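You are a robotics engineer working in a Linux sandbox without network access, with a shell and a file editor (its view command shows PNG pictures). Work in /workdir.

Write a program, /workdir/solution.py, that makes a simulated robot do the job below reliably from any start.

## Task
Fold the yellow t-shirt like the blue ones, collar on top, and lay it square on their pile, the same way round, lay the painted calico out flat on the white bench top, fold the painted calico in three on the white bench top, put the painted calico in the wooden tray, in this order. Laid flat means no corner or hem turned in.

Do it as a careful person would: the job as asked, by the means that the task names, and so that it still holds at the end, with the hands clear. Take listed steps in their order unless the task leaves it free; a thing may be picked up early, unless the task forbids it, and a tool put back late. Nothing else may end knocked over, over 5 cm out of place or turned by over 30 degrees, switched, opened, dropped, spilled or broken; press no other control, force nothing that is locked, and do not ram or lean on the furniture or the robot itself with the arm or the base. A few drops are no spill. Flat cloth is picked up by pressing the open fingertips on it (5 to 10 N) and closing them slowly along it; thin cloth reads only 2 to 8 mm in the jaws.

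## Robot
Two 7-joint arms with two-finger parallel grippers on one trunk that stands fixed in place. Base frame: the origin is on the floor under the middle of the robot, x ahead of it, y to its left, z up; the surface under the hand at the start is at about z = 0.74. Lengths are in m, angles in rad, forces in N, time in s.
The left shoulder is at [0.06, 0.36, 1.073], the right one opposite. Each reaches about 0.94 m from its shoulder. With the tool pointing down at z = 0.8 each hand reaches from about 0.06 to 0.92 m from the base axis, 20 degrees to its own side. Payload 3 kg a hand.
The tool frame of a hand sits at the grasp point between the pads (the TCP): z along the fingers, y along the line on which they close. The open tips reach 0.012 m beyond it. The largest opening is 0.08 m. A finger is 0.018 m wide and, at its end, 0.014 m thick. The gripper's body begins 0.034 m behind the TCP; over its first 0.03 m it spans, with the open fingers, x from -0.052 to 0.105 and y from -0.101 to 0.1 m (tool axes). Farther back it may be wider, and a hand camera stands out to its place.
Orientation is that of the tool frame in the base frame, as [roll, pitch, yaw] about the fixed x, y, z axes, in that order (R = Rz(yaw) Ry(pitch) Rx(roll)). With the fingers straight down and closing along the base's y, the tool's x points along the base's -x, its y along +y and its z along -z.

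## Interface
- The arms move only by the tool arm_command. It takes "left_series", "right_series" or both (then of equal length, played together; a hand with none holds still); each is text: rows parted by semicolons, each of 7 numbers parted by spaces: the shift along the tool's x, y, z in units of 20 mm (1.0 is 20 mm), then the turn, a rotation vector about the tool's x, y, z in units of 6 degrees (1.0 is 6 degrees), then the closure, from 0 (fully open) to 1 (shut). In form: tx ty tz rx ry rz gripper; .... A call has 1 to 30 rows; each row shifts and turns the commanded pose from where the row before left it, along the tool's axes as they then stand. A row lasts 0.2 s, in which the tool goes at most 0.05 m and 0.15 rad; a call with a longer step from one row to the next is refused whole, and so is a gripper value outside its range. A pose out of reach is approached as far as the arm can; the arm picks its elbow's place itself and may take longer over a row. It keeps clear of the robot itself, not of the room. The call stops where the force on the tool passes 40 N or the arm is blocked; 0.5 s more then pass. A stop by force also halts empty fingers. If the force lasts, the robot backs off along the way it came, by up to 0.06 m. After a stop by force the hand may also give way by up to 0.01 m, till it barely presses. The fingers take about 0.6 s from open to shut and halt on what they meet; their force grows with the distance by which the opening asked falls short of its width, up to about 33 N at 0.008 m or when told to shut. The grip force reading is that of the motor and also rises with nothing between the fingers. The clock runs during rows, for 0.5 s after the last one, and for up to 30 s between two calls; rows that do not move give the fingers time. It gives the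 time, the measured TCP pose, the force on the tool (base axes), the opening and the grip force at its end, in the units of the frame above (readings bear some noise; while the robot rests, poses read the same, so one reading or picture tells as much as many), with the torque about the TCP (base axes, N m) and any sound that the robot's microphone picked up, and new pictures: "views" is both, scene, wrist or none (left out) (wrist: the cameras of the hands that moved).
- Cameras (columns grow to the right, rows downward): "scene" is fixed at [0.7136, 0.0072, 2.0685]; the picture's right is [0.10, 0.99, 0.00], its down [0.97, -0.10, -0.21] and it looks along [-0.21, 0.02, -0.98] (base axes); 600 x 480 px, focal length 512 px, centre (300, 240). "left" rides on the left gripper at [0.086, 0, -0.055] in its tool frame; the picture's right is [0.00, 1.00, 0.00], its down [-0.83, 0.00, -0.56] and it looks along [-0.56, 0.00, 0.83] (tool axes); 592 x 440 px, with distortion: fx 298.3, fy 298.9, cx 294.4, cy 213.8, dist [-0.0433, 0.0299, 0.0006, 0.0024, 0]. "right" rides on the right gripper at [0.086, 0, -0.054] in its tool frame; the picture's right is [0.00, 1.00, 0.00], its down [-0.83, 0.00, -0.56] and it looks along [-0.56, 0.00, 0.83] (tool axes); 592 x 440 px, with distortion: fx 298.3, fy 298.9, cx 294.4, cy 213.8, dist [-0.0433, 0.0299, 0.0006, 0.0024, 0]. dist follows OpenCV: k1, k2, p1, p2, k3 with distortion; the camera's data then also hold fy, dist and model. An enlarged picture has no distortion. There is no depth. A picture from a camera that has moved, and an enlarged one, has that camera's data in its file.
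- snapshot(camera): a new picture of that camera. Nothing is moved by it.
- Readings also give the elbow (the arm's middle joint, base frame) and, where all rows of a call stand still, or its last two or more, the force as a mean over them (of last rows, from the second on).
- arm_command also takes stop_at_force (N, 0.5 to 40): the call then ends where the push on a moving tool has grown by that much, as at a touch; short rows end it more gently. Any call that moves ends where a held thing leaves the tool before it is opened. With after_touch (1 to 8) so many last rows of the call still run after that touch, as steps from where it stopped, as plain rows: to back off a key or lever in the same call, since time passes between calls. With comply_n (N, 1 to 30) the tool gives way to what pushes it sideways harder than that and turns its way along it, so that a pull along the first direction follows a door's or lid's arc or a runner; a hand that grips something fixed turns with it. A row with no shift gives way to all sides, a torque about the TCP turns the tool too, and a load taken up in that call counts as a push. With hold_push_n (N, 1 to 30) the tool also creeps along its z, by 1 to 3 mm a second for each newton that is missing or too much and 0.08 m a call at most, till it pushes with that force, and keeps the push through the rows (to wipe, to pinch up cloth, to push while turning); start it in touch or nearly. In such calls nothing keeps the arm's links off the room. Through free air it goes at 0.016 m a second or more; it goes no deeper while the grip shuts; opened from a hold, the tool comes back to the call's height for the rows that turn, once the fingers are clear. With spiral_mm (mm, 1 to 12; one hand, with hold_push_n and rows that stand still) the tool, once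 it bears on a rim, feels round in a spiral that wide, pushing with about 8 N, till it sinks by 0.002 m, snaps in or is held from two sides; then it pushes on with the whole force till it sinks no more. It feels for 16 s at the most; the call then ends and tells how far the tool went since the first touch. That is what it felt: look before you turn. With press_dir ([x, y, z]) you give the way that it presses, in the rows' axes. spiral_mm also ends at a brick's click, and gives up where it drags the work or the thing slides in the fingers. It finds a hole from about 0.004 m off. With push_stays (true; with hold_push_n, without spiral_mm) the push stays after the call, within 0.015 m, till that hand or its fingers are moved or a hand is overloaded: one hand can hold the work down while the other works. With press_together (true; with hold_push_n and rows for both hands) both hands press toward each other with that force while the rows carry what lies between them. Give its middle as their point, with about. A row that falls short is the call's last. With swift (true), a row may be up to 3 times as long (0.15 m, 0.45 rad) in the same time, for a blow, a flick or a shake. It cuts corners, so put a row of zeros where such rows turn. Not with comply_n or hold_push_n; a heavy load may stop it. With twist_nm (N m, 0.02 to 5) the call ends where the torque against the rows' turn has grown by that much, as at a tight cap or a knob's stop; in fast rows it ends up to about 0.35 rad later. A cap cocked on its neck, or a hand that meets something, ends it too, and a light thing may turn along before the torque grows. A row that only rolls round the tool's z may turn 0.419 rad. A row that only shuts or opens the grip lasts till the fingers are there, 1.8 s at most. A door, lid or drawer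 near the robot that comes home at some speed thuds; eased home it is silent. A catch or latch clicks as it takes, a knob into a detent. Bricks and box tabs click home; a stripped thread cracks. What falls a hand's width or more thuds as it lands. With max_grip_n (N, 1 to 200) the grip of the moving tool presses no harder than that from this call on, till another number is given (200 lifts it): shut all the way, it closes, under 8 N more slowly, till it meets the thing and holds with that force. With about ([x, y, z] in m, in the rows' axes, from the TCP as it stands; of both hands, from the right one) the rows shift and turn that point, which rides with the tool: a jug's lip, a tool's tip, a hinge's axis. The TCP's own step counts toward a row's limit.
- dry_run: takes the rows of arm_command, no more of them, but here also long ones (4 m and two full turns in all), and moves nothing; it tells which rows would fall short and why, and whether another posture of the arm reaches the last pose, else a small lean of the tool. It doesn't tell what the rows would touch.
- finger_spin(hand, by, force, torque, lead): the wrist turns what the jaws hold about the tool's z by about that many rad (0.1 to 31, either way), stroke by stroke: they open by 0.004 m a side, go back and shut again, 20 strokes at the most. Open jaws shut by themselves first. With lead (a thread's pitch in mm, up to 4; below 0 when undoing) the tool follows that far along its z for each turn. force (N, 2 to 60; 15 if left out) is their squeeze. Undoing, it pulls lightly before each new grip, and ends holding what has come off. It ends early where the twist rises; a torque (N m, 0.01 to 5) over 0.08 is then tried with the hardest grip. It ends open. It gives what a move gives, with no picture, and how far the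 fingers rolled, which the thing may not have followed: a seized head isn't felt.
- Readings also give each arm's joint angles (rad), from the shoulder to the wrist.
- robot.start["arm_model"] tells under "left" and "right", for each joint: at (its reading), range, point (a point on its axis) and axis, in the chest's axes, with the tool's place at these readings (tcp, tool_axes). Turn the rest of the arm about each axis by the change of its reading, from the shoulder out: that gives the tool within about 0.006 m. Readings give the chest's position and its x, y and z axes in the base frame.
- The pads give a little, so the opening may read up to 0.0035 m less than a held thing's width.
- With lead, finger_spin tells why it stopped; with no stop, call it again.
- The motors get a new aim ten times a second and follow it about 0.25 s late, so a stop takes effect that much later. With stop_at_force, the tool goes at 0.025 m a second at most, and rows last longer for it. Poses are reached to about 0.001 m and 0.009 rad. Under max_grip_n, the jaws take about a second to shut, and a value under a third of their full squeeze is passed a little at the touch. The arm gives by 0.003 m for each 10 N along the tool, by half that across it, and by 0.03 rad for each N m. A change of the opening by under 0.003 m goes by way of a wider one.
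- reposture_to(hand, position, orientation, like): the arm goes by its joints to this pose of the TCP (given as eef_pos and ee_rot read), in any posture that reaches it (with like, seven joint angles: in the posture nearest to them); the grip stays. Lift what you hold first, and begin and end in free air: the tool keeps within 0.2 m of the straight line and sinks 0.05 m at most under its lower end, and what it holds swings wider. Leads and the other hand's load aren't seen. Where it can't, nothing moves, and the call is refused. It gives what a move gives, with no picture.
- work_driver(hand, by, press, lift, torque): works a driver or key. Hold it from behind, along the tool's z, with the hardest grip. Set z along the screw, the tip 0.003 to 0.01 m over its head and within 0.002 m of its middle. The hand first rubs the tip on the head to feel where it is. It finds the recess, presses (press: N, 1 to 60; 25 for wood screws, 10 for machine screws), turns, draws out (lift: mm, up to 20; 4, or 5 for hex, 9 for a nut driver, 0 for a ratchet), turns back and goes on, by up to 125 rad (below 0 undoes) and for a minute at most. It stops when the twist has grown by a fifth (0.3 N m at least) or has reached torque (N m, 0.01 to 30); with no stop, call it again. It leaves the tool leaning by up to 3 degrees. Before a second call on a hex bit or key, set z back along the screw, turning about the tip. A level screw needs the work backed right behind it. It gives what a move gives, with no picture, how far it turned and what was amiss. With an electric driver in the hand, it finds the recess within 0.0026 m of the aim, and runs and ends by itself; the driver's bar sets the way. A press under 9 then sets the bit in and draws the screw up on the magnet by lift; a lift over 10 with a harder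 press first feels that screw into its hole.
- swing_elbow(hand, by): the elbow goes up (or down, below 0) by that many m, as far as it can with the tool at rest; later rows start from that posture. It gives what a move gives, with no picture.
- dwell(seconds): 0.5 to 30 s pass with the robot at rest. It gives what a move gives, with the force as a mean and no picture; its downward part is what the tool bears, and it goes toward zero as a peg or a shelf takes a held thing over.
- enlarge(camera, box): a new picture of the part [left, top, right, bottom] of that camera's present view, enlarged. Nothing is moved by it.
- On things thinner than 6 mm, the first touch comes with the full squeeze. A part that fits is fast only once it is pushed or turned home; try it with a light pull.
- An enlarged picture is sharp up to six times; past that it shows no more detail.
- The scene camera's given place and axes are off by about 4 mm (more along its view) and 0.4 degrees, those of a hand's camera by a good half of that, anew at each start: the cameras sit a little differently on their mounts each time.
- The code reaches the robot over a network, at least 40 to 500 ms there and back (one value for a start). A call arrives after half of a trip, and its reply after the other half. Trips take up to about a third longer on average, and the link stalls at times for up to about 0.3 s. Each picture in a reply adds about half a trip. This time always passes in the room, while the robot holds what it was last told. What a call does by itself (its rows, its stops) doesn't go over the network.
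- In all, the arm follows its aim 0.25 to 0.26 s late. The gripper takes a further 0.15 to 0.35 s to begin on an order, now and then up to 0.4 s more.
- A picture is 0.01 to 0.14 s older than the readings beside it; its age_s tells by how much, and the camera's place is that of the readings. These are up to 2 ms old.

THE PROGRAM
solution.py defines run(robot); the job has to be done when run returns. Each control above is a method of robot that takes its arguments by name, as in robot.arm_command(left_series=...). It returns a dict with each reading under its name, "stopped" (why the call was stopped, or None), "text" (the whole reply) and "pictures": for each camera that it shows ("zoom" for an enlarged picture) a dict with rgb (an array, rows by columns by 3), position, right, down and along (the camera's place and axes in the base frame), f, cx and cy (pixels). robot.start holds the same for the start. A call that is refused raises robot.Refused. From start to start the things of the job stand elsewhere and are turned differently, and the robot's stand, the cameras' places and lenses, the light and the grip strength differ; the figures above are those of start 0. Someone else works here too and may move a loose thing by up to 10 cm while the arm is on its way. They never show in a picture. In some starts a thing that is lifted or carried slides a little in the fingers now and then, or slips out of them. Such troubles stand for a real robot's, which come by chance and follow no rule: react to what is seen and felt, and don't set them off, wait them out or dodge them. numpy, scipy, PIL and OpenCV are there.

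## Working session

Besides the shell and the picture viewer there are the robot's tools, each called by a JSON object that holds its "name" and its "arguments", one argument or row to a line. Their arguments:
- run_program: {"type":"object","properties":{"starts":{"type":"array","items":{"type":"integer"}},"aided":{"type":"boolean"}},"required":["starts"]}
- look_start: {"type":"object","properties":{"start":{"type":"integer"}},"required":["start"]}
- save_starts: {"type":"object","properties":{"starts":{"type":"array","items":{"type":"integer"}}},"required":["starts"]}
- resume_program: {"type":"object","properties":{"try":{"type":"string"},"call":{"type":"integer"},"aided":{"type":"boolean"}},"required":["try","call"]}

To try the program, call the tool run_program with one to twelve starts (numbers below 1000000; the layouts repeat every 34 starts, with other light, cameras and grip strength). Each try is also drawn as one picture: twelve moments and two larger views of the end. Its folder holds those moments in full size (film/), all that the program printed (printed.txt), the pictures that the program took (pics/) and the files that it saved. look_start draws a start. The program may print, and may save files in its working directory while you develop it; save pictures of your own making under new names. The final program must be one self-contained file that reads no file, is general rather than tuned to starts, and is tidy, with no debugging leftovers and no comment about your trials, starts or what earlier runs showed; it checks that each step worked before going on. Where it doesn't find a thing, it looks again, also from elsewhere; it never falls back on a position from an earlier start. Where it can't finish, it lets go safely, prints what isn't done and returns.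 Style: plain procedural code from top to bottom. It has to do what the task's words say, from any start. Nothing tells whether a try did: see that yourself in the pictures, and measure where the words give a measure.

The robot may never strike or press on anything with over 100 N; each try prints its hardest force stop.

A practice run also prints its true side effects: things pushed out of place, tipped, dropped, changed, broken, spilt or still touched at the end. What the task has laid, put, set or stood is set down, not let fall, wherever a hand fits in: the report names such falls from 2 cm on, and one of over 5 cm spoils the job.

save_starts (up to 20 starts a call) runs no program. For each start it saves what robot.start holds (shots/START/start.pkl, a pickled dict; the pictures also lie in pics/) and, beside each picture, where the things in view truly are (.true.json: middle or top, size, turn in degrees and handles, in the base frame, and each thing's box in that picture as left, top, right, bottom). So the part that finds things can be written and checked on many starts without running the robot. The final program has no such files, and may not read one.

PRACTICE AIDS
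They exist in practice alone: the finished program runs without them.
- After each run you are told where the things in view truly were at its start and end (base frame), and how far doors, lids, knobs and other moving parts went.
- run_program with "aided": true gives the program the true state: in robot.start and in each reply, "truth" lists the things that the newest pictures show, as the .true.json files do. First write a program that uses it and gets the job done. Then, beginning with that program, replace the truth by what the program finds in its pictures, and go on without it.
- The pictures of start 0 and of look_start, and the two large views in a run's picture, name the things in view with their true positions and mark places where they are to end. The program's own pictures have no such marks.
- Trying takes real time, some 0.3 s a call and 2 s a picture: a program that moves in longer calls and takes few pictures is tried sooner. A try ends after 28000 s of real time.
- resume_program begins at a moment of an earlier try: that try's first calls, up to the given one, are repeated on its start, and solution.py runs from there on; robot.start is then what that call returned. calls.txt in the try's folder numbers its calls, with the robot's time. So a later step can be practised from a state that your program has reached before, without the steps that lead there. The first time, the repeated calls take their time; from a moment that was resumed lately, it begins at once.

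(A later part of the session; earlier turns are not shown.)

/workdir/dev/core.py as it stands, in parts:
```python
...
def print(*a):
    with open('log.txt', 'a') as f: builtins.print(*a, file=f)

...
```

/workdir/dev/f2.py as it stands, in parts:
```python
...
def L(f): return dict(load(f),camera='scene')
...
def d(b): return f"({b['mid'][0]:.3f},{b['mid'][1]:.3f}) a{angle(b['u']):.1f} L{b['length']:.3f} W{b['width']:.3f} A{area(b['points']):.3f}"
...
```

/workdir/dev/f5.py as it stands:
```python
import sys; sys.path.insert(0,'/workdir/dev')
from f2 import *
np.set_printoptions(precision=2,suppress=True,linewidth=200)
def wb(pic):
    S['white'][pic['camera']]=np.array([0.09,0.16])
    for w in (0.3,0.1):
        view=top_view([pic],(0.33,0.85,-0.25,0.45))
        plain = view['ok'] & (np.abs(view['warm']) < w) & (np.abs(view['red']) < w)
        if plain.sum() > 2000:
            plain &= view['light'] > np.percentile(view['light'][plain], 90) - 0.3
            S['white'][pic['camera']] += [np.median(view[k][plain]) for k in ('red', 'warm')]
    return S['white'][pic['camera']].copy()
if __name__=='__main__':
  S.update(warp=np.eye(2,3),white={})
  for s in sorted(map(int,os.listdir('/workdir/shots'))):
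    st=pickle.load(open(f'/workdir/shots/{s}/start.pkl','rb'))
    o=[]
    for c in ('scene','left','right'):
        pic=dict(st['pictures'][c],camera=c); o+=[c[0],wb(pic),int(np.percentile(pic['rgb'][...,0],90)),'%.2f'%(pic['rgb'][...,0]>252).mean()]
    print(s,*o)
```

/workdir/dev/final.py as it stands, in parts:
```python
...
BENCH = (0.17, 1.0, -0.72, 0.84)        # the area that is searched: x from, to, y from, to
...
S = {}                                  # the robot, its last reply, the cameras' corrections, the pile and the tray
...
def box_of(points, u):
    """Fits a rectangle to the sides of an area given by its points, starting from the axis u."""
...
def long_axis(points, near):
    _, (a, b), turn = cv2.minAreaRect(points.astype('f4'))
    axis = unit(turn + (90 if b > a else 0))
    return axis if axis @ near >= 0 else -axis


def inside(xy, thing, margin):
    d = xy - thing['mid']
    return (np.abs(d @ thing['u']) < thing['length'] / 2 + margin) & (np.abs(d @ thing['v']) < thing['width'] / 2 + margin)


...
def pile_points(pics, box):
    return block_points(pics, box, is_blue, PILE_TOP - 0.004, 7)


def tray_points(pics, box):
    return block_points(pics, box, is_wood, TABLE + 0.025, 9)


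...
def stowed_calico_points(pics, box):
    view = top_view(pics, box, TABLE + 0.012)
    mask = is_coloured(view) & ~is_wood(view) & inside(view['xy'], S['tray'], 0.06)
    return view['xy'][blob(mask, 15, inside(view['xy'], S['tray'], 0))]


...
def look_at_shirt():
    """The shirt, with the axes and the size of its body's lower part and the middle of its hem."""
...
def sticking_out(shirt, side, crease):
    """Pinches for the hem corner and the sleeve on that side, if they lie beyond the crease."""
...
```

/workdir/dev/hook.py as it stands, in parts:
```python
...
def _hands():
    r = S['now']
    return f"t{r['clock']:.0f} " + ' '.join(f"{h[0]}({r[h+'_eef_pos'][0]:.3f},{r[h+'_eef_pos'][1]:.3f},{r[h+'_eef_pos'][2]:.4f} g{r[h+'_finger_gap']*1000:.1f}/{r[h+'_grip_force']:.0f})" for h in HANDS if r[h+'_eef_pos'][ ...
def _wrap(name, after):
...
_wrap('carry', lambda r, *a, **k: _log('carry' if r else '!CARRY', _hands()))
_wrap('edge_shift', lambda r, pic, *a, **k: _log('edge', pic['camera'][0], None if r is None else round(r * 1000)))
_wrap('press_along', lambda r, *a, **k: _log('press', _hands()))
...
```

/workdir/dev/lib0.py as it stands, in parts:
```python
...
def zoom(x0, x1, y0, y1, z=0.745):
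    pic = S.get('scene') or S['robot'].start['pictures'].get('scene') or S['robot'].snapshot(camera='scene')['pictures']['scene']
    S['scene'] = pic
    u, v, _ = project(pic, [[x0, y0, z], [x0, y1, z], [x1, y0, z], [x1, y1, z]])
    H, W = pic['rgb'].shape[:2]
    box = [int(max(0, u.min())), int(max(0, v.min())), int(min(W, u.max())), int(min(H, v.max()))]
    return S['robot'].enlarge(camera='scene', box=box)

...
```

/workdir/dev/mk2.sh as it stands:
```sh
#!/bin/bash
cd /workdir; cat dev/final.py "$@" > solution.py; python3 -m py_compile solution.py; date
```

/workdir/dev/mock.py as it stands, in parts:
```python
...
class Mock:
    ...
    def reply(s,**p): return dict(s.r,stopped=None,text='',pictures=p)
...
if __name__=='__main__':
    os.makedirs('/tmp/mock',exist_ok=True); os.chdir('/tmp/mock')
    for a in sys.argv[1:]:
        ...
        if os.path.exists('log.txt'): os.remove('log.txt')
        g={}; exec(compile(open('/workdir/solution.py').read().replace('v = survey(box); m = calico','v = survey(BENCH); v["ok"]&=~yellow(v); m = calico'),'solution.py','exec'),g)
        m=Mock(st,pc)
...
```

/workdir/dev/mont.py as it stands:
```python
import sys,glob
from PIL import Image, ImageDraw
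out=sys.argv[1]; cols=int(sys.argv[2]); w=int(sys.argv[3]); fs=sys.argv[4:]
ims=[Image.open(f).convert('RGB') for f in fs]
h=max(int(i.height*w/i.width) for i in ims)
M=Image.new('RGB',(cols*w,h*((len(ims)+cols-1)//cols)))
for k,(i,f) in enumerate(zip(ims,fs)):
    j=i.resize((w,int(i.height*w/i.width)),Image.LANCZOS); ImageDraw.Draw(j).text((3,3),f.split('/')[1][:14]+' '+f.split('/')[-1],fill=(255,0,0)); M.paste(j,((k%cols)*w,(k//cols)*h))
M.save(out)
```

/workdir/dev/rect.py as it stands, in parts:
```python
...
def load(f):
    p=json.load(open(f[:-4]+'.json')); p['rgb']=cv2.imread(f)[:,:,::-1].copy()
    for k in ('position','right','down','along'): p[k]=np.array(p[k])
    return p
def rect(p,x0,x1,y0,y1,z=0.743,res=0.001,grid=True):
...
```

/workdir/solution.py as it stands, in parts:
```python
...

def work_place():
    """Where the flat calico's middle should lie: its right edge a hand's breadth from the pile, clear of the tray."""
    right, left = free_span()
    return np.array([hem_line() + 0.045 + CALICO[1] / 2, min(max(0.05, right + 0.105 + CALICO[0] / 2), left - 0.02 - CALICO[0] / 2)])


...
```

```bash
cd /workdir; cat > dev/f8.py <<'EOF'
import sys; sys.path.insert(0,'/workdir/dev')
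from f5 import *
import final
S.update(warp=np.eye(2,3),white={})
ims=[]
for r in sorted(glob.glob('/workdir/runs/015*')):
    pic=L(r+'/pics/005_scene.png'); wb(pic)
    S['pile']=box_of(pile_points([pic],BENCH),X); T=tray_points([pic],BENCH); S['tray']=t0=box_of(T,long_axis(T,X))
    z=L(sorted(glob.glob(r+'/pics/*zoom.png'))[-1]); m=t0['mid']; box=(m[0]-.21,m[0]+.21,m[1]-.17,m[1]+.17)
    t=box_of(tray_points([z],box),t0['u']); P=stowed_calico_points([z],box); b=box_of(P,t['u'])
    print(r[-11:],d(t0),'|',d(t),'|',d(b),'in %.3f %.3f'%(inside(P,t,-0.01).mean(),inside(P,t,0).mean()))
    im=rect(z,*box,0.752,0.001,False); mk=np.zeros(im.shape[:2],'u1'); ij=np.round((np.array([box[1],box[3]])-P)*1000).astype(int); mk[np.clip(ij[:,0],0,im.shape[0]-1),np.clip(ij[:,1],0,im.shape[1]-1)]=1
    cv2.drawContours(im,cv2.findContours(mk,cv2.RETR_EXTERNAL,cv2.CHAIN_APPROX_NONE)[0],-1,(255,0,0),1); ims.append(im[:420,:340])
cv2.imwrite('/tmp/a.png',np.vstack([np.hstack(ims[:6]),np.hstack(ims[6:])])[:,:,::-1])
# shirt pinch points
for r in ('012_start0','012_start7'):
    fs=sorted(glob.glob(f'/workdir/runs/{r}/pics/*zoom.png')); wb(L(f'/workdir/runs/{r}/pics/005_scene.png'))
    for f in fs[1:6]:
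        final.look=lambda fn,n,*a: fn([L(f)],(0.19, 0.88, -0.28, 0.56))
        sh=look_at_shirt(); print(f[-12:],d(sh),np.round(sh['hem'],3))
        for side in (1,-1):
            hem=sh['hem']+(0.1665-sh['width']/2)*sh['v'] if side==1 else sh['hem']+(sh['width']/2-.087)*sh['v']
            at=sticking_out(sh,side,side*hem@sh['v']+0.087)
            print('  ',side,{h:np.round([(p-hem)@sh['u'],(p-hem)@sh['v']],3).tolist() for h,(p,n,_) in at.items()})
EOF
python3 dev/f8.py
```

```text
/015_start0 (0.396,0.469) a-3.1 L0.346 W0.208 A0.072 | (0.395,0.469) a-3.0 L0.348 W0.208 A0.073 | (0.376,0.465) a-7.1 L0.253 W0.135 A0.035 in 1.000 1.000
015_start11 (0.516,0.419) a0.2 L0.345 W0.205 A0.071 | (0.515,0.420) a0.1 L0.347 W0.207 A0.072 | (0.509,0.413) a-5.3 L0.264 W0.149 A0.037 in 1.000 1.000
015_start18 (0.414,0.533) a-0.0 L0.348 W0.208 A0.073 | (0.414,0.534) a0.0 L0.349 W0.209 A0.073 | (0.423,0.534) a-2.7 L0.269 W0.138 A0.037 in 1.000 1.000
015_start20 (0.407,0.522) a0.3 L0.346 W0.206 A0.072 | (0.406,0.522) a0.0 L0.347 W0.207 A0.072 | (0.400,0.512) a-10.9 L0.260 W0.136 A0.034 in 1.000 1.000
015_start22 (0.476,0.422) a0.0 L0.345 W0.205 A0.071 | (0.475,0.423) a-0.0 L0.347 W0.206 A0.072 | (0.470,0.401) a-11.0 L0.261 W0.132 A0.034 in 0.985 0.998
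015_start27 (0.469,0.457) a0.0 L0.344 W0.205 A0.071 | (0.468,0.457) a0.0 L0.345 W0.205 A0.071 | (0.462,0.446) a-5.5 L0.263 W0.139 A0.036 in 1.000 1.000
015_start32 (0.523,0.522) a0.1 L0.345 W0.207 A0.072 | (0.522,0.523) a0.0 L0.347 W0.207 A0.072 | (0.510,0.512) a-3.2 L0.264 W0.137 A0.036 in 1.000 1.000
015_start33 (0.514,0.514) a0.1 L0.344 W0.207 A0.071 | (0.513,0.514) a0.2 L0.347 W0.207 A0.072 | (0.507,0.510) a-3.3 L0.254 W0.144 A0.037 in 1.000 1.000
/015_start4 (0.472,0.520) a-0.4 L0.346 W0.207 A0.072 | (0.472,0.521) a-0.3 L0.349 W0.208 A0.073 | (0.473,0.513) a-4.3 L0.258 W0.139 A0.036 in 1.000 1.000
/015_start5 (0.469,0.468) a-0.0 L0.345 W0.205 A0.071 | (0.468,0.467) a-0.0 L0.347 W0.208 A0.073 | (0.456,0.458) a-2.4 L0.251 W0.139 A0.036 in 1.000 1.000
/015_start6 (0.428,0.544) a14.9 L0.346 W0.207 A0.072 | (0.428,0.544) a14.8 L0.348 W0.208 A0.072 | (0.430,0.551) a16.4 L0.266 W0.138 A0.036 in 1.000 1.000
/015_start8 (0.514,0.528) a-0.0 L0.344 W0.204 A0.070 | (0.514,0.529) a-0.0 L0.347 W0.206 A0.072 | (0.496,0.519) a-5.4 L0.268 W0.134 A0.036 in 1.000 1.000
006_zoom.png (0.368,0.013) a0.0 L0.218 W0.330 A0.158 [0.26 0.01]
   1 {'right': [0.023, 0.163], 'left': [0.312, 0.244]}
   -1 {'right': [0.023, -0.242], 'left': [0.308, -0.321]}
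017_zoom.png (0.363,-0.007) a0.0 L0.217 W0.257 A0.119 [ 0.25 -0.01]
   1 {}
   -1 {'right': [0.023, -0.169], 'left': [0.312, -0.249]}
024_zoom.png (0.432,0.050) a0.1 L0.218 W0.258 A0.119 [0.32 0.05]
   1 {}
   -1 {'right': [0.024, -0.171], 'left': [0.321, -0.249]}
035_zoom.png (0.430,0.073) a1.1 L0.216 W0.185 A0.078 [0.32 0.07]
   1 {}
   -1 {}
046_zoom.png (0.627,0.080) a4.5 L0.214 W0.184 A0.039 [0.52 0.07]
   1 {}
   -1 {}
006_zoom.png (0.461,0.237) a-0.2 L0.219 W0.330 A0.157 [0.35 0.24]
   1 {'right': [0.025, 0.163], 'left': [0.32, 0.244]}
   -1 {'right': [0.023, -0.242], 'left': [0.28, -0.303]}
013_zoom.png (0.462,0.210) a5.8 L0.219 W0.326 A0.154 [0.35 0.2 ]
   1 {'right': [0.023, 0.158], 'left': [0.313, 0.24]}
   -1 {'right': [0.025, -0.24], 'left': [0.274, -0.292]}
024_zoom.png (0.457,0.190) a4.6 L0.217 W0.261 A0.117 [0.35 0.18]
   1 {}
   -1 {'right': [0.025, -0.174], 'left': [0.29, -0.234]}
031_zoom.png (0.449,0.266) a0.8 L0.218 W0.260 A0.117 [0.34 0.26]
   1 {}
   -1 {'right': [0.024, -0.173], 'left': [0.322, -0.251]}
042_zoom.png (0.444,0.292) a2.0 L0.216 W0.183 A0.076 [0.34 0.29]
   1 {}
   -1 {}
```

View /tmp/a.png

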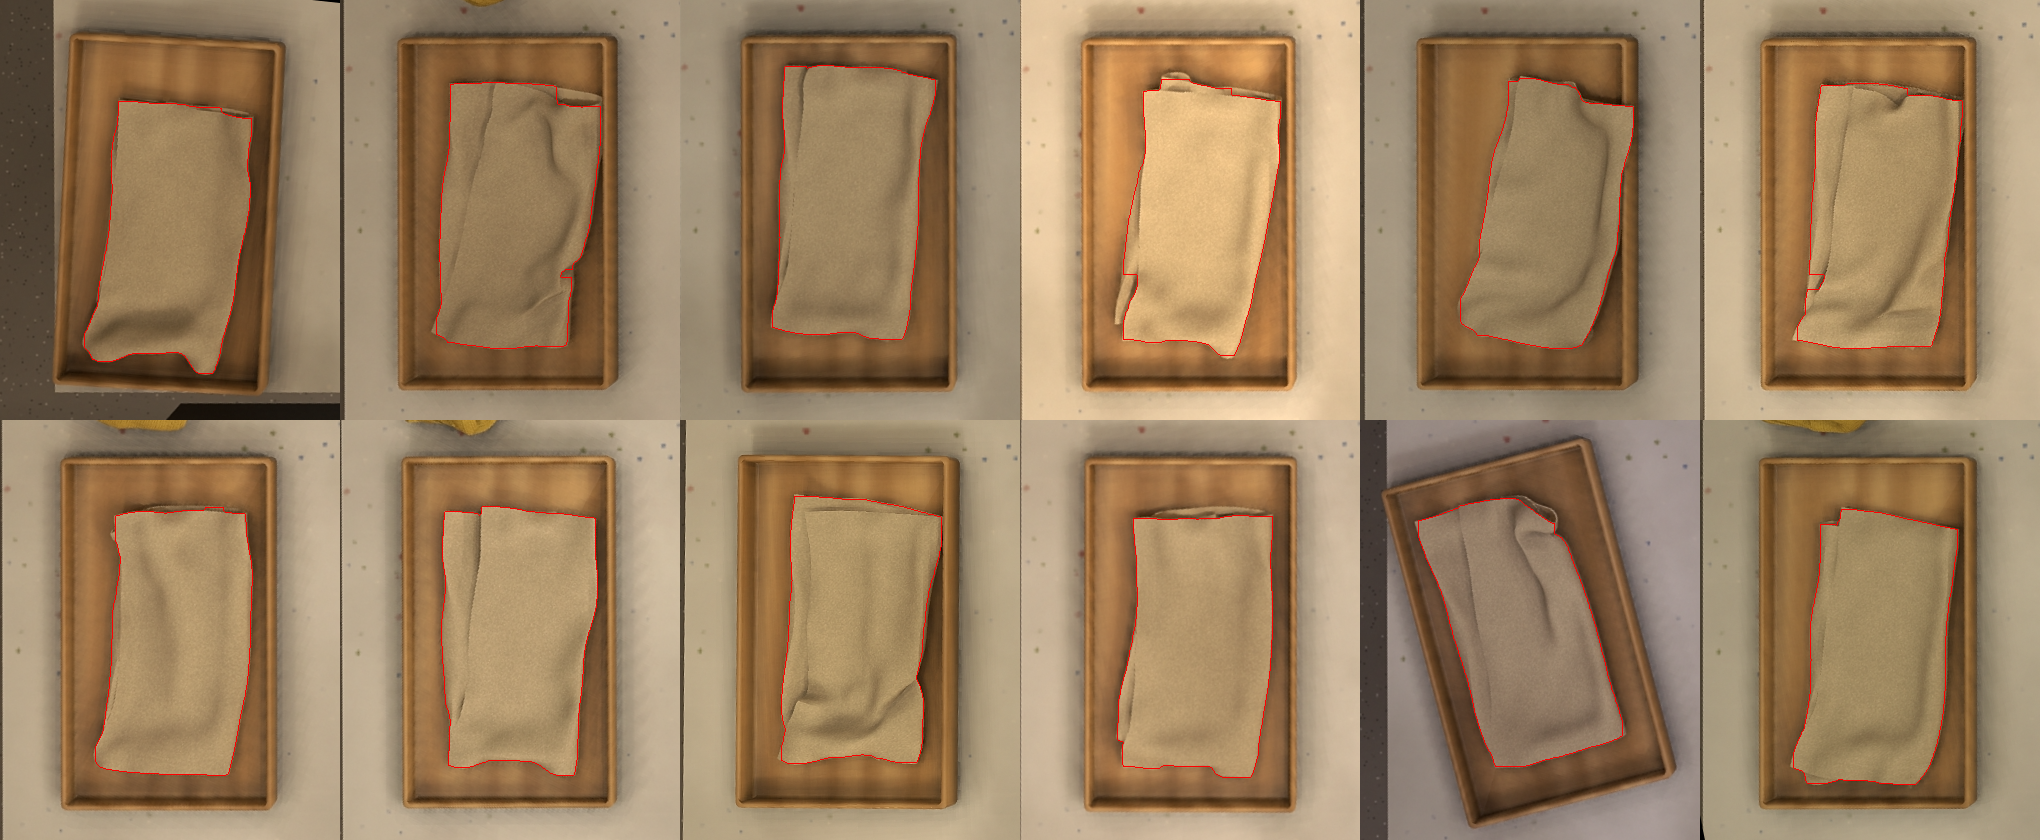

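```bash
cd /workdir; cat > dev/mock2.py <<'EOF'
import sys,os,glob; sys.path.insert(0,'/workdir/dev')
from mock import *
class M(Mock):
    def __init__(s,st):
        Mock.__init__(s,st,0); s.A=f'/workdir/runs/012_start{st}/pics/'; s.B=f'/workdir/runs/015_start{st}/pics/'; s.cur=s.A+'005_scene.png'
    def arm_command(s,**k):
        s.R='/workdir/runs/007_start1/pics/'; r=Mock.arm_command(s,**k); 
        for h in ('left','right'): s.r[h+'_finger_gap']=max(s.r[h+'_finger_gap'],0.0045)
        return s.reply()
    def snapshot(s,camera): return s.reply(**{camera:load(s.cur if camera=='scene' else s.A+f'001_{camera}.png')})
    def enlarge(s,camera,box): return s.reply(zoom=load(s.cur))
os.makedirs('/tmp/mock',exist_ok=True); os.chdir('/tmp/mock')
if os.path.exists('log.txt'): os.remove('log.txt')
g={}; exec(compile(open('/workdir/solution.py').read(),'solution.py','exec'),g)
m=M(0); A,B=m.A,m.B
seq=[A+'005_scene']*3+[A+x+'_zoom' for x in ('017','024','035')]+[A+'005_scene']+[A+x+'_zoom' for x in ('035','035','035','035','046','055','066')]+[A+'005_scene']+[B+x+'_zoom' for x in ('025','032','032','032','032','032','032','032','042','053','115','115')]
seq=[A+'005_scene']*3+[A+x+'_zoom' for x in ('017','024','035')]+[A+'005_scene']+[A+x+'_zoom' for x in ('035','035','035','035','046','055','066')]+[A+'005_scene']+[B+x+'_zoom' for x in ('025','032','042','053','115','115')]
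it=iter(seq); lk=g['look']
def look(*a):
    m.cur=next(it)+'.png'; return lk(*a)
g['look']=look; g['edge_shift']=lambda *a: 0.001
wp=g['work_place']; g['work_place']=lambda: (wp(), np.array([0.493,0.05]))[1]
try: g['run'](m)
except Exception: traceback.print_exc()
print(open('log.txt').read())
EOF
bash dev/mk2.sh dev/hook.py; python3 dev/mock2.py
```

```text
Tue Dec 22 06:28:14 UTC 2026
Done.
warp [ 0.9983  0.0012  0.0129 -0.0012  0.9983 -0.0083] {'left': [0.09, 0.18], 'right': [0.07, 0.14], 'scene': [0.11, 0.17]}
look pile (0.353,-0.369) a-3.0 L0.206/0.207 W0.175/0.177 A0.0355
look tray (0.384,0.479) a-3.1 L0.347/0.348 W0.209/0.210 A0.0725
look shirt (0.462,0.022) a0.0 L0.430/0.443 W0.330/0.512 A0.1573
press t15 l(0.682,0.021,0.7605 g60.0/0) r(0.412,0.021,0.7605 g60.0/0)
look shirt (0.457,0.001) a0.2 L0.432/0.446 W0.258/0.351 A0.1195
press t31 l(0.682,0.045,0.7605 g60.0/0) r(0.402,0.085,0.7605 g60.0/0)
look shirt (0.526,0.060) a0.4 L0.432/0.446 W0.258/0.351 A0.1196
pinch t46 l(0.636,-0.142,0.7575 g4.5/0) r(0.335,-0.063,0.7575 g4.5/0)
carry t49 l(0.636,0.137,0.7630 g4.5/0) r(0.335,0.059,0.7630 g4.5/0)
look shirt (0.524,0.088) a2.9 L0.429/0.444 W0.182/0.188 A0.0782
look calico (0.677,-0.441) a88.4 L0.427/0.505 W0.268/0.332 A0.1227
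look shirt (0.524,0.088) a2.9 L0.429/0.444 W0.182/0.188 A0.0782
press t67 l(0.667,0.040,0.7625 g60.0/0) r(0.387,0.040,0.7625 g60.0/0)
look shirt (0.524,0.088) a2.9 L0.429/0.444 W0.182/0.188 A0.0782
press t82 l(0.667,0.040,0.7625 g60.0/0) r(0.387,0.040,0.7625 g60.0/0)
look shirt (0.524,0.088) a2.9 L0.429/0.444 W0.182/0.188 A0.0782
press t97 l(0.667,0.040,0.7625 g60.0/0) r(0.387,0.040,0.7625 g60.0/0)
look shirt (0.524,0.088) a2.9 L0.429/0.444 W0.182/0.188 A0.0782
pinch t111 l(0.314,0.145,0.7615 g4.5/0) r(0.321,0.010,0.7615 g4.5/0)
carry t115 l(0.727,0.167,0.7725 g4.5/0) r(0.734,0.031,0.7725 g4.5/0)
look shirt (0.614,0.089) a4.8 L0.214/0.227 W0.184/0.193 A0.0394
press t140 r(0.480,0.040,0.7685 g80.0/0)
look shirt (0.516,0.049) a1.3 L0.214/0.226 W0.184/0.192 A0.0392
pinch t155 l(0.614,0.119,0.7695 g4.5/0) r(0.617,-0.017,0.7695 g4.5/0)
follow [ 0.353 -0.369]
carry t167 l(0.277,-0.297,0.8131 g4.5/0) r(0.270,-0.433,0.8130 g4.5/0)
look laid_shirt (0.353,-0.382) a-1.6 L0.233/0.243 W0.186/0.195 A0.0430
look calico (0.677,-0.441) a88.4 L0.427/0.505 W0.268/0.332 A0.1227
press t189 r(0.641,0.175,0.7565 g60.0/0)
look calico (0.679,0.014) a89.3 L0.419/0.434 W0.268/0.282 A0.1137
press t206 l(0.453,0.160,0.7565 g60.0/0) r(0.453,-0.060,0.7565 g60.0/0)
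look calico (0.494,0.049) a89.7 L0.418/0.433 W0.267/0.281 A0.1136
pinch t221 l(0.608,-0.149,0.7575 g4.5/0) r(0.374,-0.154,0.7575 g4.5/0)
carry t225 l(0.609,0.047,0.7605 g4.5/0) r(0.375,0.055,0.7605 g4.5/0)
look calico (0.493,0.008) a89.8 L0.282/0.296 W0.270/0.278 A0.0774
pinch t243 l(0.610,0.136,0.7575 g4.5/0) r(0.377,0.133,0.7575 g4.5/0)
carry t247 l(0.609,-0.061,0.7625 g4.5/0) r(0.376,-0.056,0.7625 g4.5/0)
look calico (0.492,0.055) a88.6 L0.136/0.145 W0.274/0.276 A0.0373
pinch t264 l(0.377,0.058,0.7605 g4.5/0)
follow [0.384 0.479]
carry t277 l(0.304,0.483,0.7655 g4.5/0)
look tray (0.383,0.479) a-2.9 L0.348/0.349 W0.208/0.209 A0.0728
look stowed_calico (0.362,0.475) a-6.9 L0.253/0.267 W0.135/0.149 A0.0349
end t285  7
```

{"name": "run_program", "arguments": {
  "starts": [0,1,2,25,7,16,28,18,20,13,6,26]
}}

```text
start 0: the program ran to its end; ended at 199 s after 84 calls; force stops 0; side effects: none; picture: runs/016_start0/film.png
truly, at the start (base frame, m): yellow t-shirt middle [0.478, 0.02, 0.742]; painted calico middle [0.676, -0.444, 0.741]; white bench top top [0.547, 0.0, 0.74], turned -90.0 degrees; calico tray top [0.384, 0.477, 0.745], turned -3.0 degrees; folded blue t-shirt middle [0.354, -0.372, 0.771], turned -93.0 degrees; folded blue t-shirt middle [0.353, -0.371, 0.75], turned -95.0 degrees
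truly, at the end (base frame, m): yellow t-shirt middle [0.349, -0.379, 0.794]; painted calico middle [0.676, -0.444, 0.741]; white bench top top [0.547, 0.0, 0.74], turned -90.0 degrees; calico tray top [0.384, 0.477, 0.745], turned -3.0 degrees
Not done: fold the yellow shirt and lay it on the pile (it doesn't lie square on the pile); lay the calico flat; fold the calico in three; put the calico in the tray

start 1: the program ran to its end; ended at 198 s after 78 calls; force stops 0; side effects: none; picture: runs/016_start1/film.png
truly, at the start (base frame, m): yellow t-shirt middle [0.587, 0.088, 0.742]; painted calico middle [0.722, -0.366, 0.751]; white bench top top [0.647, 0.05, 0.74], turned -90.0 degrees; calico tray top [0.517, 0.475, 0.745], turned 0.0 degrees; folded blue t-shirt middle [0.453, -0.261, 0.771], turned -87.0 degrees; wooden tray middle [0.517, 0.475, 0.752], turned 0.0 degrees
truly, at the end (base frame, m): yellow t-shirt middle [0.459, -0.261, 0.794]; painted calico middle [0.722, -0.366, 0.751]; white bench top top [0.647, 0.05, 0.74], turned -90.0 degrees; calico tray top [0.517, 0.475, 0.745], turned 0.0 degrees
Not done: fold the yellow shirt and lay it on the pile (it doesn't lie square on the pile); lay the calico flat; fold the calico in three; put the calico in the tray

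start 2: the program ran to its end; ended at 193 s after 78 calls; force stops 0; side effects: none; picture: runs/016_start2/film.png
truly, at the start (base frame, m): yellow t-shirt middle [0.528, 0.02, 0.742]; painted calico middle [0.672, -0.416, 0.751]; white bench top top [0.597, 0.0, 0.74], turned -90.0 degrees; calico tray top [0.732, 0.457, 0.745], turned 2.0 degrees; folded blue t-shirt middle [0.397, -0.367, 0.771], turned -89.0 degrees; folded blue t-shirt middle [0.395, -0.364, 0.75], turned -92.0 degrees; wooden tray middle [0.732, 0.457, 0.752], turned 2.0 degrees
truly, at the end (base frame, m): yellow t-shirt middle [0.383, -0.368, 0.796]; painted calico middle [0.672, -0.416, 0.751]; white bench top top [0.597, 0.0, 0.74], turned -90.0 degrees; calico tray top [0.732, 0.457, 0.745], turned 2.0 degrees
Not done: fold the yellow shirt and lay it on the pile (it doesn't lie square on the pile); lay the calico flat; fold the calico in three; put the calico in the tray

start 25: the program ran to its end; ended at 204 s after 84 calls; force stops 0; side effects: none; picture: runs/016_start25/film.png
truly, at the start (base frame, m): yellow t-shirt middle [0.561, 0.028, 0.742]; painted calico middle [0.722, -0.416, 0.751]; white bench top top [0.647, 0.0, 0.74], turned -90.0 degrees; calico tray top [0.517, 0.425, 0.745], turned 0.0 degrees; folded blue t-shirt middle [0.448, -0.338, 0.771], turned -90.0 degrees; folded blue t-shirt middle [0.447, -0.336, 0.75], turned -93.0 degrees; wooden tray middle [0.517, 0.425, 0.752], turned 0.0 degrees
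truly, at the end (base frame, m): yellow t-shirt middle [0.44, -0.341, 0.796]; painted calico middle [0.722, -0.416, 0.751]; white bench top top [0.647, 0.0, 0.74], turned -90.0 degrees; calico tray top [0.517, 0.425, 0.745], turned 0.0 degrees
Not done: fold the yellow shirt and lay it on the pile (it doesn't lie square on the pile); lay the calico flat; fold the calico in three; put the calico in the tray

start 7: the program ran to its end; ended at 219 s after 84 calls; force stops 0; side effects: none; picture: runs/016_start7/film.png
truly, at the start (base frame, m): yellow t-shirt middle [0.578, 0.24, 0.742]; painted calico middle [0.752, -0.198, 0.741]; white bench top top [0.647, 0.2, 0.74], turned -90.0 degrees; calico tray top [0.517, 0.625, 0.745], turned 0.0 degrees; folded blue t-shirt middle [0.451, -0.167, 0.771], turned -91.0 degrees; wooden tray middle [0.517, 0.625, 0.752], turned 0.0 degrees
truly, at the end (base frame, m): yellow t-shirt middle [0.448, -0.175, 0.794]; painted calico middle [0.752, -0.198, 0.741]; white bench top top [0.647, 0.2, 0.74], turned -90.0 degrees; calico tray top [0.517, 0.625, 0.745], turned 0.0 degrees
Not done: fold the yellow shirt and lay it on the pile (it doesn't lie square on the pile); lay the calico flat; fold the calico in three; put the calico in the tray

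start 16: the program ran to its end; ended at 217 s after 84 calls; force stops 0; side effects: none; picture: runs/016_start16/film.png
truly, at the start (base frame, m): yellow t-shirt middle [0.578, 0.22, 0.742]; painted calico middle [0.744, -0.213, 0.741]; white bench top top [0.647, 0.2, 0.74], turned -90.0 degrees; calico tray top [0.511, 0.655, 0.745], turned 172.0 degrees; folded blue t-shirt middle [0.451, -0.187, 0.771], turned -88.0 degrees; folded blue t-shirt middle [0.45, -0.183, 0.75], turned -90.0 degrees; wooden tray middle [0.511, 0.655, 0.752], turned 172.0 degrees
truly, at the end (base frame, m): yellow t-shirt middle [0.451, -0.185, 0.796]; painted calico middle [0.744, -0.213, 0.741]; white bench top top [0.647, 0.2, 0.74], turned -90.0 degrees; calico tray top [0.511, 0.655, 0.745], turned 172.0 degrees
Not done: fold the yellow shirt and lay it on the pile (it doesn't lie square on the pile); lay the calico flat; fold the calico in three; put the calico in the tray

start 28: the program ran to its end; ended at 200 s after 78 calls; force stops 0; side effects: none; picture: runs/016_start28/film.png
truly, at the start (base frame, m): yellow t-shirt middle [0.586, 0.185, 0.742]; painted calico middle [0.738, -0.236, 0.741]; white bench top top [0.647, 0.15, 0.74], turned -90.0 degrees; calico tray top [0.517, 0.575, 0.745], turned 0.0 degrees; folded blue t-shirt middle [0.452, -0.241, 0.771], turned -91.0 degrees; folded blue t-shirt middle [0.45, -0.24, 0.75], turned -94.0 degrees; wooden tray middle [0.517, 0.575, 0.752], turned 0.0 degrees
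truly, at the end (base frame, m): yellow t-shirt middle [0.455, -0.24, 0.795]; painted calico middle [0.738, -0.236, 0.741]; white bench top top [0.647, 0.15, 0.74], turned -90.0 degrees; calico tray top [0.517, 0.575, 0.745], turned 0.0 degrees
Not done: fold the yellow shirt and lay it on the pile (it doesn't lie square on the pile); lay the calico flat; fold the calico in three; put the calico in the tray

start 18: the program ran to its end; ended at 202 s after 84 calls; force stops 0; side effects: none; picture: runs/016_start18/film.png
truly, at the start (base frame, m): yellow t-shirt middle [0.458, 0.136, 0.742]; painted calico middle [0.694, -0.327, 0.741]; white bench top top [0.547, 0.1, 0.74], turned -90.0 degrees; calico tray top [0.417, 0.525, 0.745], turned 0.0 degrees; folded blue t-shirt middle [0.357, -0.261, 0.771], turned -89.0 degrees; folded blue t-shirt middle [0.356, -0.258, 0.75], turned -91.0 degrees; wooden tray middle [0.417, 0.525, 0.752], turned 0.0 degrees
truly, at the end (base frame, m): yellow t-shirt middle [0.345, -0.261, 0.794]; painted calico middle [0.694, -0.327, 0.741]; white bench top top [0.547, 0.1, 0.74], turned -90.0 degrees; calico tray top [0.417, 0.525, 0.745], turned 0.0 degrees
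Not done: fold the yellow shirt and lay it on the pile (it doesn't lie square on the pile); lay the calico flat; fold the calico in three; put the calico in the tray

start 20: the program ran to its end; ended at 216 s after 84 calls; force stops 0; side effects: none; picture: runs/016_start20/film.png
truly, at the start (base frame, m): yellow t-shirt middle [0.443, 0.133, 0.742]; painted calico middle [0.65, -0.325, 0.741]; white bench top top [0.547, 0.1, 0.74], turned -90.0 degrees; calico tray top [0.417, 0.525, 0.745], turned 0.0 degrees; folded blue t-shirt middle [0.353, -0.249, 0.771], turned -85.0 degrees; folded blue t-shirt middle [0.354, -0.243, 0.75], turned -88.0 degrees; wooden tray middle [0.417, 0.525, 0.752], turned 0.0 degrees
truly, at the end (base frame, m): yellow t-shirt middle [0.338, -0.249, 0.795]; painted calico middle [0.65, -0.325, 0.741]; white bench top top [0.547, 0.1, 0.74], turned -90.0 degrees; calico tray top [0.417, 0.525, 0.745], turned 0.0 degrees
Not done: fold the yellow shirt and lay it on the pile (it doesn't lie square on the pile); lay the calico flat; fold the calico in three; put the calico in the tray

start 13: the program ran to its end; ended at 211 s after 85 calls; force stops 0; side effects: none; picture: runs/016_start13/film.png
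truly, at the start (base frame, m): yellow t-shirt middle [0.478, 0.02, 0.742]; painted calico middle [0.652, -0.435, 0.741]; white bench top top [0.547, 0.0, 0.74], turned -90.0 degrees; folded blue t-shirt middle [0.35, -0.357, 0.771], turned -89.0 degrees; folded blue t-shirt middle [0.348, -0.354, 0.75], turned -92.0 degrees
truly, at the end (base frame, m): yellow t-shirt middle [0.341, -0.369, 0.794]; painted calico middle [0.652, -0.435, 0.741]; white bench top top [0.547, 0.0, 0.74], turned -90.0 degrees; calico tray top [0.446, 0.476, 0.745], turned -178.0 degrees
Not done: fold the yellow shirt and lay it on the pile (it doesn't lie square on the pile); lay the calico flat; fold the calico in three; put the calico in the tray

start 6: the program ran to its end; ended at 200 s after 84 calls; force stops 0; side effects: none; picture: runs/016_start6/film.png
truly, at the start (base frame, m): yellow t-shirt middle [0.478, 0.12, 0.742]; painted calico middle [0.686, -0.32, 0.741]; white bench top top [0.547, 0.1, 0.74], turned -90.0 degrees; calico tray top [0.425, 0.549, 0.745], turned -165.0 degrees; folded blue t-shirt middle [0.353, -0.278, 0.771], turned -92.0 degrees; folded blue t-shirt middle [0.352, -0.277, 0.75], turned -95.0 degrees
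truly, at the end (base frame, m): yellow t-shirt middle [0.349, -0.279, 0.796]; painted calico middle [0.686, -0.32, 0.741]; white bench top top [0.547, 0.1, 0.74], turned -90.0 degrees; calico tray top [0.425, 0.549, 0.745], turned -165.0 degrees
Not done: fold the yellow shirt and lay it on the pile (it doesn't lie square on the pile); lay the calico flat; fold the calico in three; put the calico in the tray

start 26: the program ran to its end; ended at 202 s after 78 calls; force stops 0; side effects: none; picture: runs/016_start26/film.png
truly, at the start (base frame, m): yellow t-shirt middle [0.528, 0.07, 0.742]; painted calico middle [0.697, -0.376, 0.741]; white bench top top [0.597, 0.05, 0.74], turned -90.0 degrees; calico tray top [0.485, 0.492, 0.745], turned 18.0 degrees; folded blue t-shirt middle [0.405, -0.313, 0.771], turned -89.0 degrees; folded blue t-shirt middle [0.403, -0.31, 0.75], turned -91.0 degrees; wooden tray middle [0.485, 0.492, 0.752], turned 18.0 degrees
truly, at the end (base frame, m): yellow t-shirt middle [0.393, -0.319, 0.794]; painted calico middle [0.697, -0.376, 0.741]; white bench top top [0.597, 0.05, 0.74], turned -90.0 degrees; calico tray top [0.485, 0.492, 0.745], turned 18.0 degrees
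Not done: fold the yellow shirt and lay it on the pile (it doesn't lie square on the pile); lay the calico flat; fold the calico in three; put the calico in the tray
```

```bash
cd /workdir; cat runs/016_start0/log.txt; for s in 1 2 25 7 16 28 18 20 13 6 26; do echo == $s; grep -E '^!|laid|follow|look pile' runs/016_start$s/log.txt; done
```

```text
warp [ 9.991e-01  7.000e-04  1.260e-02 -7.000e-04  9.991e-01 -8.600e-03] {'left': [0.09, 0.18], 'right': [0.07, 0.14], 'scene': [0.11, 0.17]}
look pile (0.353,-0.369) a-3.0 L0.210/0.211 W0.178/0.180 A0.0367
look tray (0.383,0.479) a-3.0 L0.348/0.349 W0.208/0.209 A0.0727
look shirt (0.461,0.022) a0.0 L0.431/0.446 W0.330/0.513 A0.1585
press t19 l(0.681,0.021,0.7548 g59.8/0) r(0.412,0.022,0.7549 g59.8/0)
look shirt (0.526,0.023) a0.0 L0.429/0.445 W0.329/0.506 A0.1565
edge r 1
edge l -1
pinch t38 l(0.629,0.258,0.7543 g2.8/10) r(0.335,0.177,0.7544 g2.5/30)
carry t42 l(0.628,0.001,0.7576 g3.0/10) r(0.334,0.081,0.7601 g2.5/30)
look shirt (0.523,0.003) a-0.3 L0.432/0.448 W0.257/0.348 A0.1186
press t61 l(0.683,0.042,0.7557 g60.1/0) r(0.401,0.084,0.7551 g60.0/0)
look shirt (0.528,0.061) a-0.8 L0.431/0.448 W0.257/0.347 A0.1187
edge r 5
edge l 2
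pinch t79 l(0.630,-0.141,0.7546 g2.7/22) r(0.337,-0.059,0.7543 g4.3/22)
carry t82 l(0.631,0.134,0.7604 g2.3/21) r(0.336,0.050,0.7608 g4.3/23)
look shirt (0.527,0.092) a1.3 L0.428/0.445 W0.177/0.181 A0.0747
look calico (0.677,-0.442) a87.6 L0.421/0.436 W0.269/0.283 A0.1147
look shirt (0.527,0.092) a1.3 L0.428/0.445 W0.177/0.181 A0.0747
press t104 l(0.667,0.041,0.7583 g59.8/0) r(0.386,0.040,0.7573 g59.8/0)
look shirt (0.524,0.041) a0.3 L0.431/0.446 W0.176/0.180 A0.0751
edge l -3
edge r 3
pinch t125 l(0.323,0.106,0.7562 g3.7/12) r(0.317,-0.027,0.7560 g3.3/33)
carry t130 l(0.736,0.108,0.7679 g3.6/11) r(0.733,-0.024,0.7682 g3.1/33)
look shirt (0.646,0.040) a-0.1 L0.220/0.229 W0.177/0.181 A0.0393
press t158 r(0.480,0.039,0.7630 g79.7/0)
look shirt (0.475,0.046) a2.1 L0.214/0.226 W0.177/0.182 A0.0383
edge l 17
edge r 13
pinch t176 l(0.588,0.118,0.7617 g4.8/33) r(0.590,-0.017,0.7617 g4.7/32)
follow [ 0.353 -0.369]
carry t189 l(0.279,-0.295,0.8129 g4.7/34) r(0.269,-0.433,0.8112 g4.3/33)
look laid_shirt (0.397,-0.381) a0.3 L0.123/0.230 W0.199/0.211 A0.0288
end t198  2551
== 1
look pile (0.451,-0.262) a1.9 L0.208/0.211 W0.176/0.180 A0.0361
!REACH left  (row 7: the arm would meet the other arm; short by 0.008 m and 0.0 rad)
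!SEND None t127 l(0.761,0.108,0.7723 g30.6/0) r(0.771,-0.026,0.7770 g30.2/0)
follow [ 0.451 -0.262]
look laid_shirt (0.482,-0.260) a-2.4 L0.169/0.231 W0.209/0.228 A0.0293
== 2
look pile (0.393,-0.366) a0.1 L0.210/0.212 W0.178/0.179 A0.0368
follow [ 0.393 -0.366]
look laid_shirt (0.434,-0.375) a-0.6 L0.118/0.217 W0.186/0.203 A0.0254
== 25
look pile (0.442,-0.333) a-1.0 L0.206/0.208 W0.179/0.181 A0.0363
!REACH left  (row 6: the arm would meet the other arm; short by 0.007 m and 0.0 rad)
!SEND None t124 l(0.749,0.109,0.7684 g30.7/0) r(0.753,-0.024,0.7722 g30.1/0)
!PINCH t159 l(0.558,0.119,0.8141 g37.5/0) r(0.562,-0.019,0.8165 g37.5/0)
follow [ 0.442 -0.333]
look laid_shirt (0.485,-0.343) a-0.9 L0.116/0.218 W0.186/0.201 A0.0246
== 7
look pile (0.451,-0.166) a-1.7 L0.207/0.209 W0.179/0.181 A0.0365
!REACH right (row 6: the arm is stretched; short by 0.005 m and 0.0 rad)
!SEND None t148 l(0.755,0.185,0.7717 g29.5/0) r(0.749,0.047,0.7718 g30.1/0)
follow [ 0.451 -0.166]
look laid_shirt (0.495,-0.176) a-2.1 L0.127/0.218 W0.187/0.204 A0.0271
== 16
look pile (0.451,-0.187) a1.6 L0.208/0.210 W0.175/0.176 A0.0357
!REACH left  (row 7: the arm would meet the other arm; short by 0.006 m and 0.0 rad)
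!SEND None t154 l(0.760,0.139,0.7714 g30.2/0) r(0.764,0.005,0.7782 g30.1/0)
follow [ 0.451 -0.187]
look laid_shirt (0.494,-0.192) a0.6 L0.128/0.213 W0.187/0.197 A0.0263
== 28
look pile (0.450,-0.237) a-1.7 L0.218/0.222 W0.177/0.179 A0.0379
follow [ 0.45  -0.237]
look laid_shirt (0.505,-0.243) a-1.0 L0.114/0.223 W0.194/0.208 A0.0269
== 18
look pile (0.356,-0.262) a1.2 L0.208/0.209 W0.177/0.179 A0.0363
follow [ 0.356 -0.262]
look laid_shirt (0.392,-0.269) a2.6 L0.123/0.213 W0.189/0.202 A0.0259
== 20
look pile (0.351,-0.249) a4.7 L0.208/0.209 W0.178/0.180 A0.0363
follow [ 0.351 -0.249]
look laid_shirt (0.389,-0.248) a1.9 L0.126/0.226 W0.199/0.214 A0.0286
== 13
look pile (0.349,-0.357) a-0.6 L0.207/0.209 W0.179/0.181 A0.0365
!SEND stopped in row 12 (right hand): the held thing left the tool; the commanded pose is now th t184 l(0.583,0.124,0.7618 g18.3/2) r(0.596,-0.011,0.7626 g17.8/1)
follow [ 0.349 -0.357]
look laid_shirt (0.388,-0.376) a-5.9 L0.125/0.216 W0.187/0.194 A0.0265
== 6
look pile (0.353,-0.275) a-2.4 L0.209/0.211 W0.177/0.179 A0.0363
follow [ 0.353 -0.275]
look laid_shirt (0.398,-0.284) a-5.3 L0.121/0.218 W0.194/0.208 A0.0273
== 26
look pile (0.402,-0.312) a0.5 L0.213/0.215 W0.179/0.181 A0.0375
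follow [ 0.402 -0.312]
look laid_shirt (0.438,-0.321) a-3.7 L0.126/0.214 W0.197/0.219 A0.0274
```

```bash
cd /workdir; cat dev/rc.py; fs=""; for s in 0 1 2 25 7 16 28 18 20 13 6 26; do fs="$fs $(ls runs/016_start$s/pics/*zoom.png | tail -1)"; done; python3 dev/mont.py /tmp/a.png 6 330 $fs
```

```text
# rectified crops centred on what each zoom picture shows: rc.py out cols halfx halfy z res files
import sys,numpy as np,cv2
sys.path.insert(0,'/workdir/dev')
from rect import load,rect
out,cols,hx,hy,z,res=sys.argv[1],int(sys.argv[2]),*map(float,sys.argv[3:7]); ims=[]
for f in sys.argv[7:]:
    p=load(f); H,W=p['rgb'].shape[:2]
    d=p['along']+p['right']*(W/2-p['cx'])/p['f']+p['down']*(H/2-p['cy'])/p['f']; c=p['position']+d*(0.74-p['position'][2])/d[2]
    im=rect(p,c[0]-hx,c[0]+hx,c[1]-hy,c[1]+hy,z,res)[:int(2*hx/res)-1,:int(2*hy/res)-1].copy()
    cv2.putText(im,f.split('/')[1][4:]+' '+f.split('/')[-1][:3],(30,25),0,0.5,(255,0,0)); ims.append(im)
while len(ims)%cols: ims.append(ims[0]*0)
cv2.imwrite(out,np.vstack([np.hstack(ims[i:i+cols]) for i in range(0,len(ims),cols)])[:,:,::-1])
```

View /tmp/a.png

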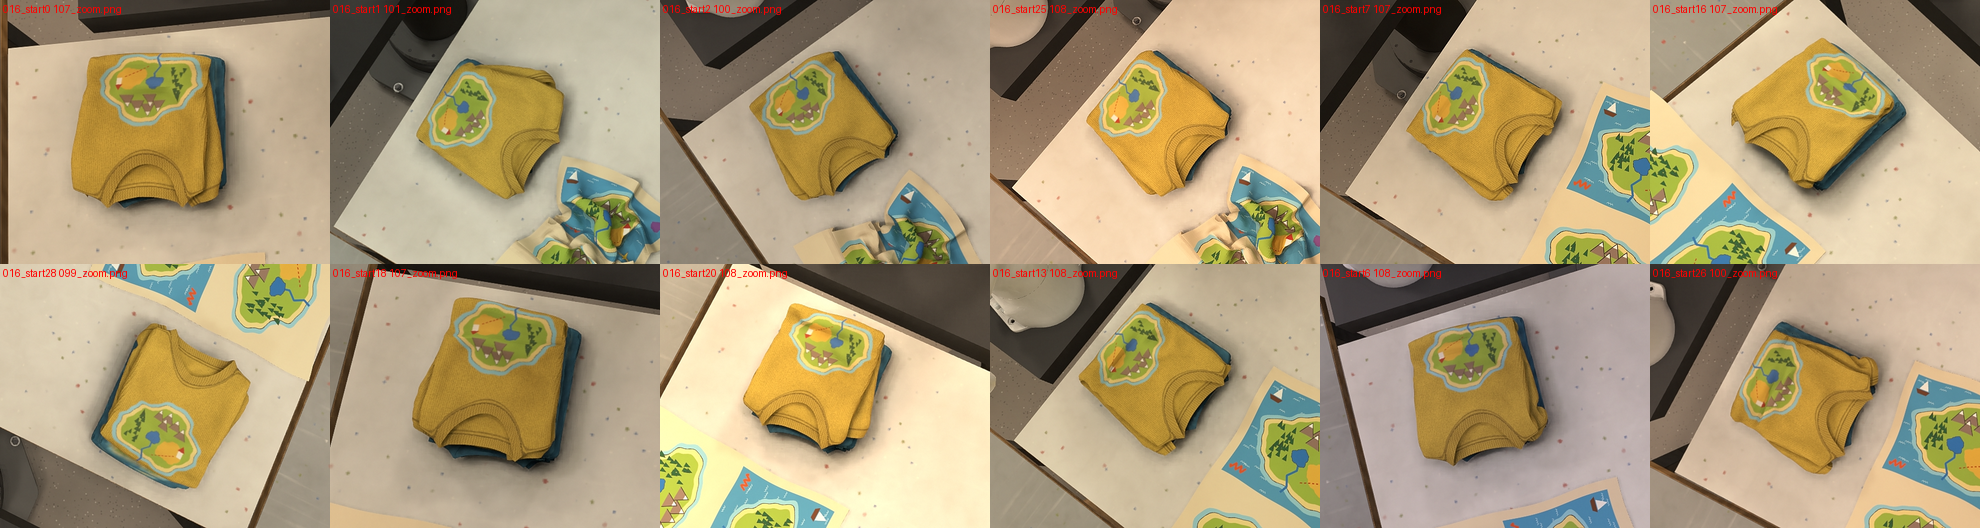

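```bash
cd /workdir; cat > dev/g1.py <<'EOF'
# g1.py out run zoomindex halfx halfy z res cols starts : centred rectified crops of the n-th last zoom
import sys,glob,subprocess
out,run,idx,hx,hy,z,res,cols=sys.argv[1:9]
fs=[sorted(glob.glob(f'runs/{run}_start{s}/pics/*zoom.png'))[int(idx)] for s in sys.argv[9:]]
subprocess.run(['python3','dev/rc.py',out,cols,hx,hy,z,res]+fs)
EOF
python3 dev/g1.py /tmp/a.png 016 -1 0.2 0.14 0.79 0.0009 6 0 1 2 25 7 16 28 18 20 13 6 26; python3 dev/g1.py /tmp/b.png 016 -2 0.14 0.13 0.75 0.0008 6 0 1 2 25 7 16 28 18 20 13 6 26; for s in 0 1 2 25 7 16 28 18 20 13 6 26; do echo $s $(grep -E '^edge' runs/016_start$s/log.txt | cut -c6- | tr '\n' ' ') $(grep 'look shirt' runs/016_start$s/log.txt | tail -3 | cut -d' ' -f4-6); done
```

```text
0 r 1 l -1 r 5 l 2 l -3 r 3 l 17 r 13 a0.3 L0.431/0.446 W0.176/0.180 a-0.1 L0.220/0.229 W0.177/0.181 a2.1 L0.214/0.226 W0.177/0.182
1 r 3 l 3 r 3 l 0 l -1 r -4 l 7 r 13 a0.3 L0.429/0.443 W0.171/0.177 a3.6 L0.218/0.225 W0.174/0.179 a0.3 L0.213/0.219 W0.177/0.179
2 r 3 l 3 r 2 l 2 l 0 r 0 l 9 r 12 a0.3 L0.431/0.443 W0.178/0.182 a3.5 L0.219/0.224 W0.178/0.181 a1.2 L0.215/0.223 W0.179/0.183
25 r 2 l -3 r 3 l -1 l -4 r -2 l 16 r 20 l 16 r 19 a2.5 L0.220/0.229 W0.179/0.181 a1.4 L0.212/0.223 W0.181/0.185 a1.4 L0.212/0.224 W0.181/0.185
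7 r 4 l 1 r 1 l 7 l 2 r 2 l 17 r 16 a0.0 L0.432/0.444 W0.180/0.182 a-2.0 L0.222/0.231 W0.187/0.189 a0.4 L0.211/0.228 W0.182/0.185
16 r 5 l 4 r 2 l 4 l 2 r 4 l 7 r 15 a0.4 L0.431/0.445 W0.179/0.184 a0.2 L0.220/0.226 W0.182/0.187 a-2.7 L0.211/0.224 W0.180/0.183
28 r 1 l 2 r 5 l 5 l 2 r 5 l 3 r 7 a-0.1 L0.434/0.444 W0.175/0.182 a-1.7 L0.217/0.227 W0.178/0.183 a1.0 L0.217/0.227 W0.179/0.184
18 r 4 l 0 r 0 l 1 l -3 r 1 l 14 r 17 a-0.1 L0.433/0.445 W0.177/0.186 a0.9 L0.222/0.228 W0.179/0.181 a0.6 L0.213/0.226 W0.179/0.181
20 r 4 l -2 r 0 l 8 l 1 r -1 l 8 r 13 a-0.4 L0.429/0.442 W0.179/0.182 a2.3 L0.217/0.226 W0.177/0.180 a-1.3 L0.211/0.223 W0.180/0.183
13 r 2 l 6 r 2 l 4 l 8 r 4 l 4 r 10 a0.6 L0.433/0.446 W0.181/0.186 a-1.7 L0.219/0.231 W0.188/0.191 a2.9 L0.215/0.226 W0.190/0.194
6 r 3 l 5 r 3 l 6 l 0 r 4 l 11 r 11 a0.3 L0.427/0.439 W0.181/0.185 a1.0 L0.217/0.225 W0.182/0.186 a-0.1 L0.214/0.224 W0.184/0.186
26 r 3 l -1 r 3 l 1 l -5 r 0 l 16 r 11 a-0.1 L0.432/0.443 W0.176/0.179 a-0.2 L0.221/0.230 W0.178/0.180 a-0.1 L0.220/0.230 W0.179/0.183
```

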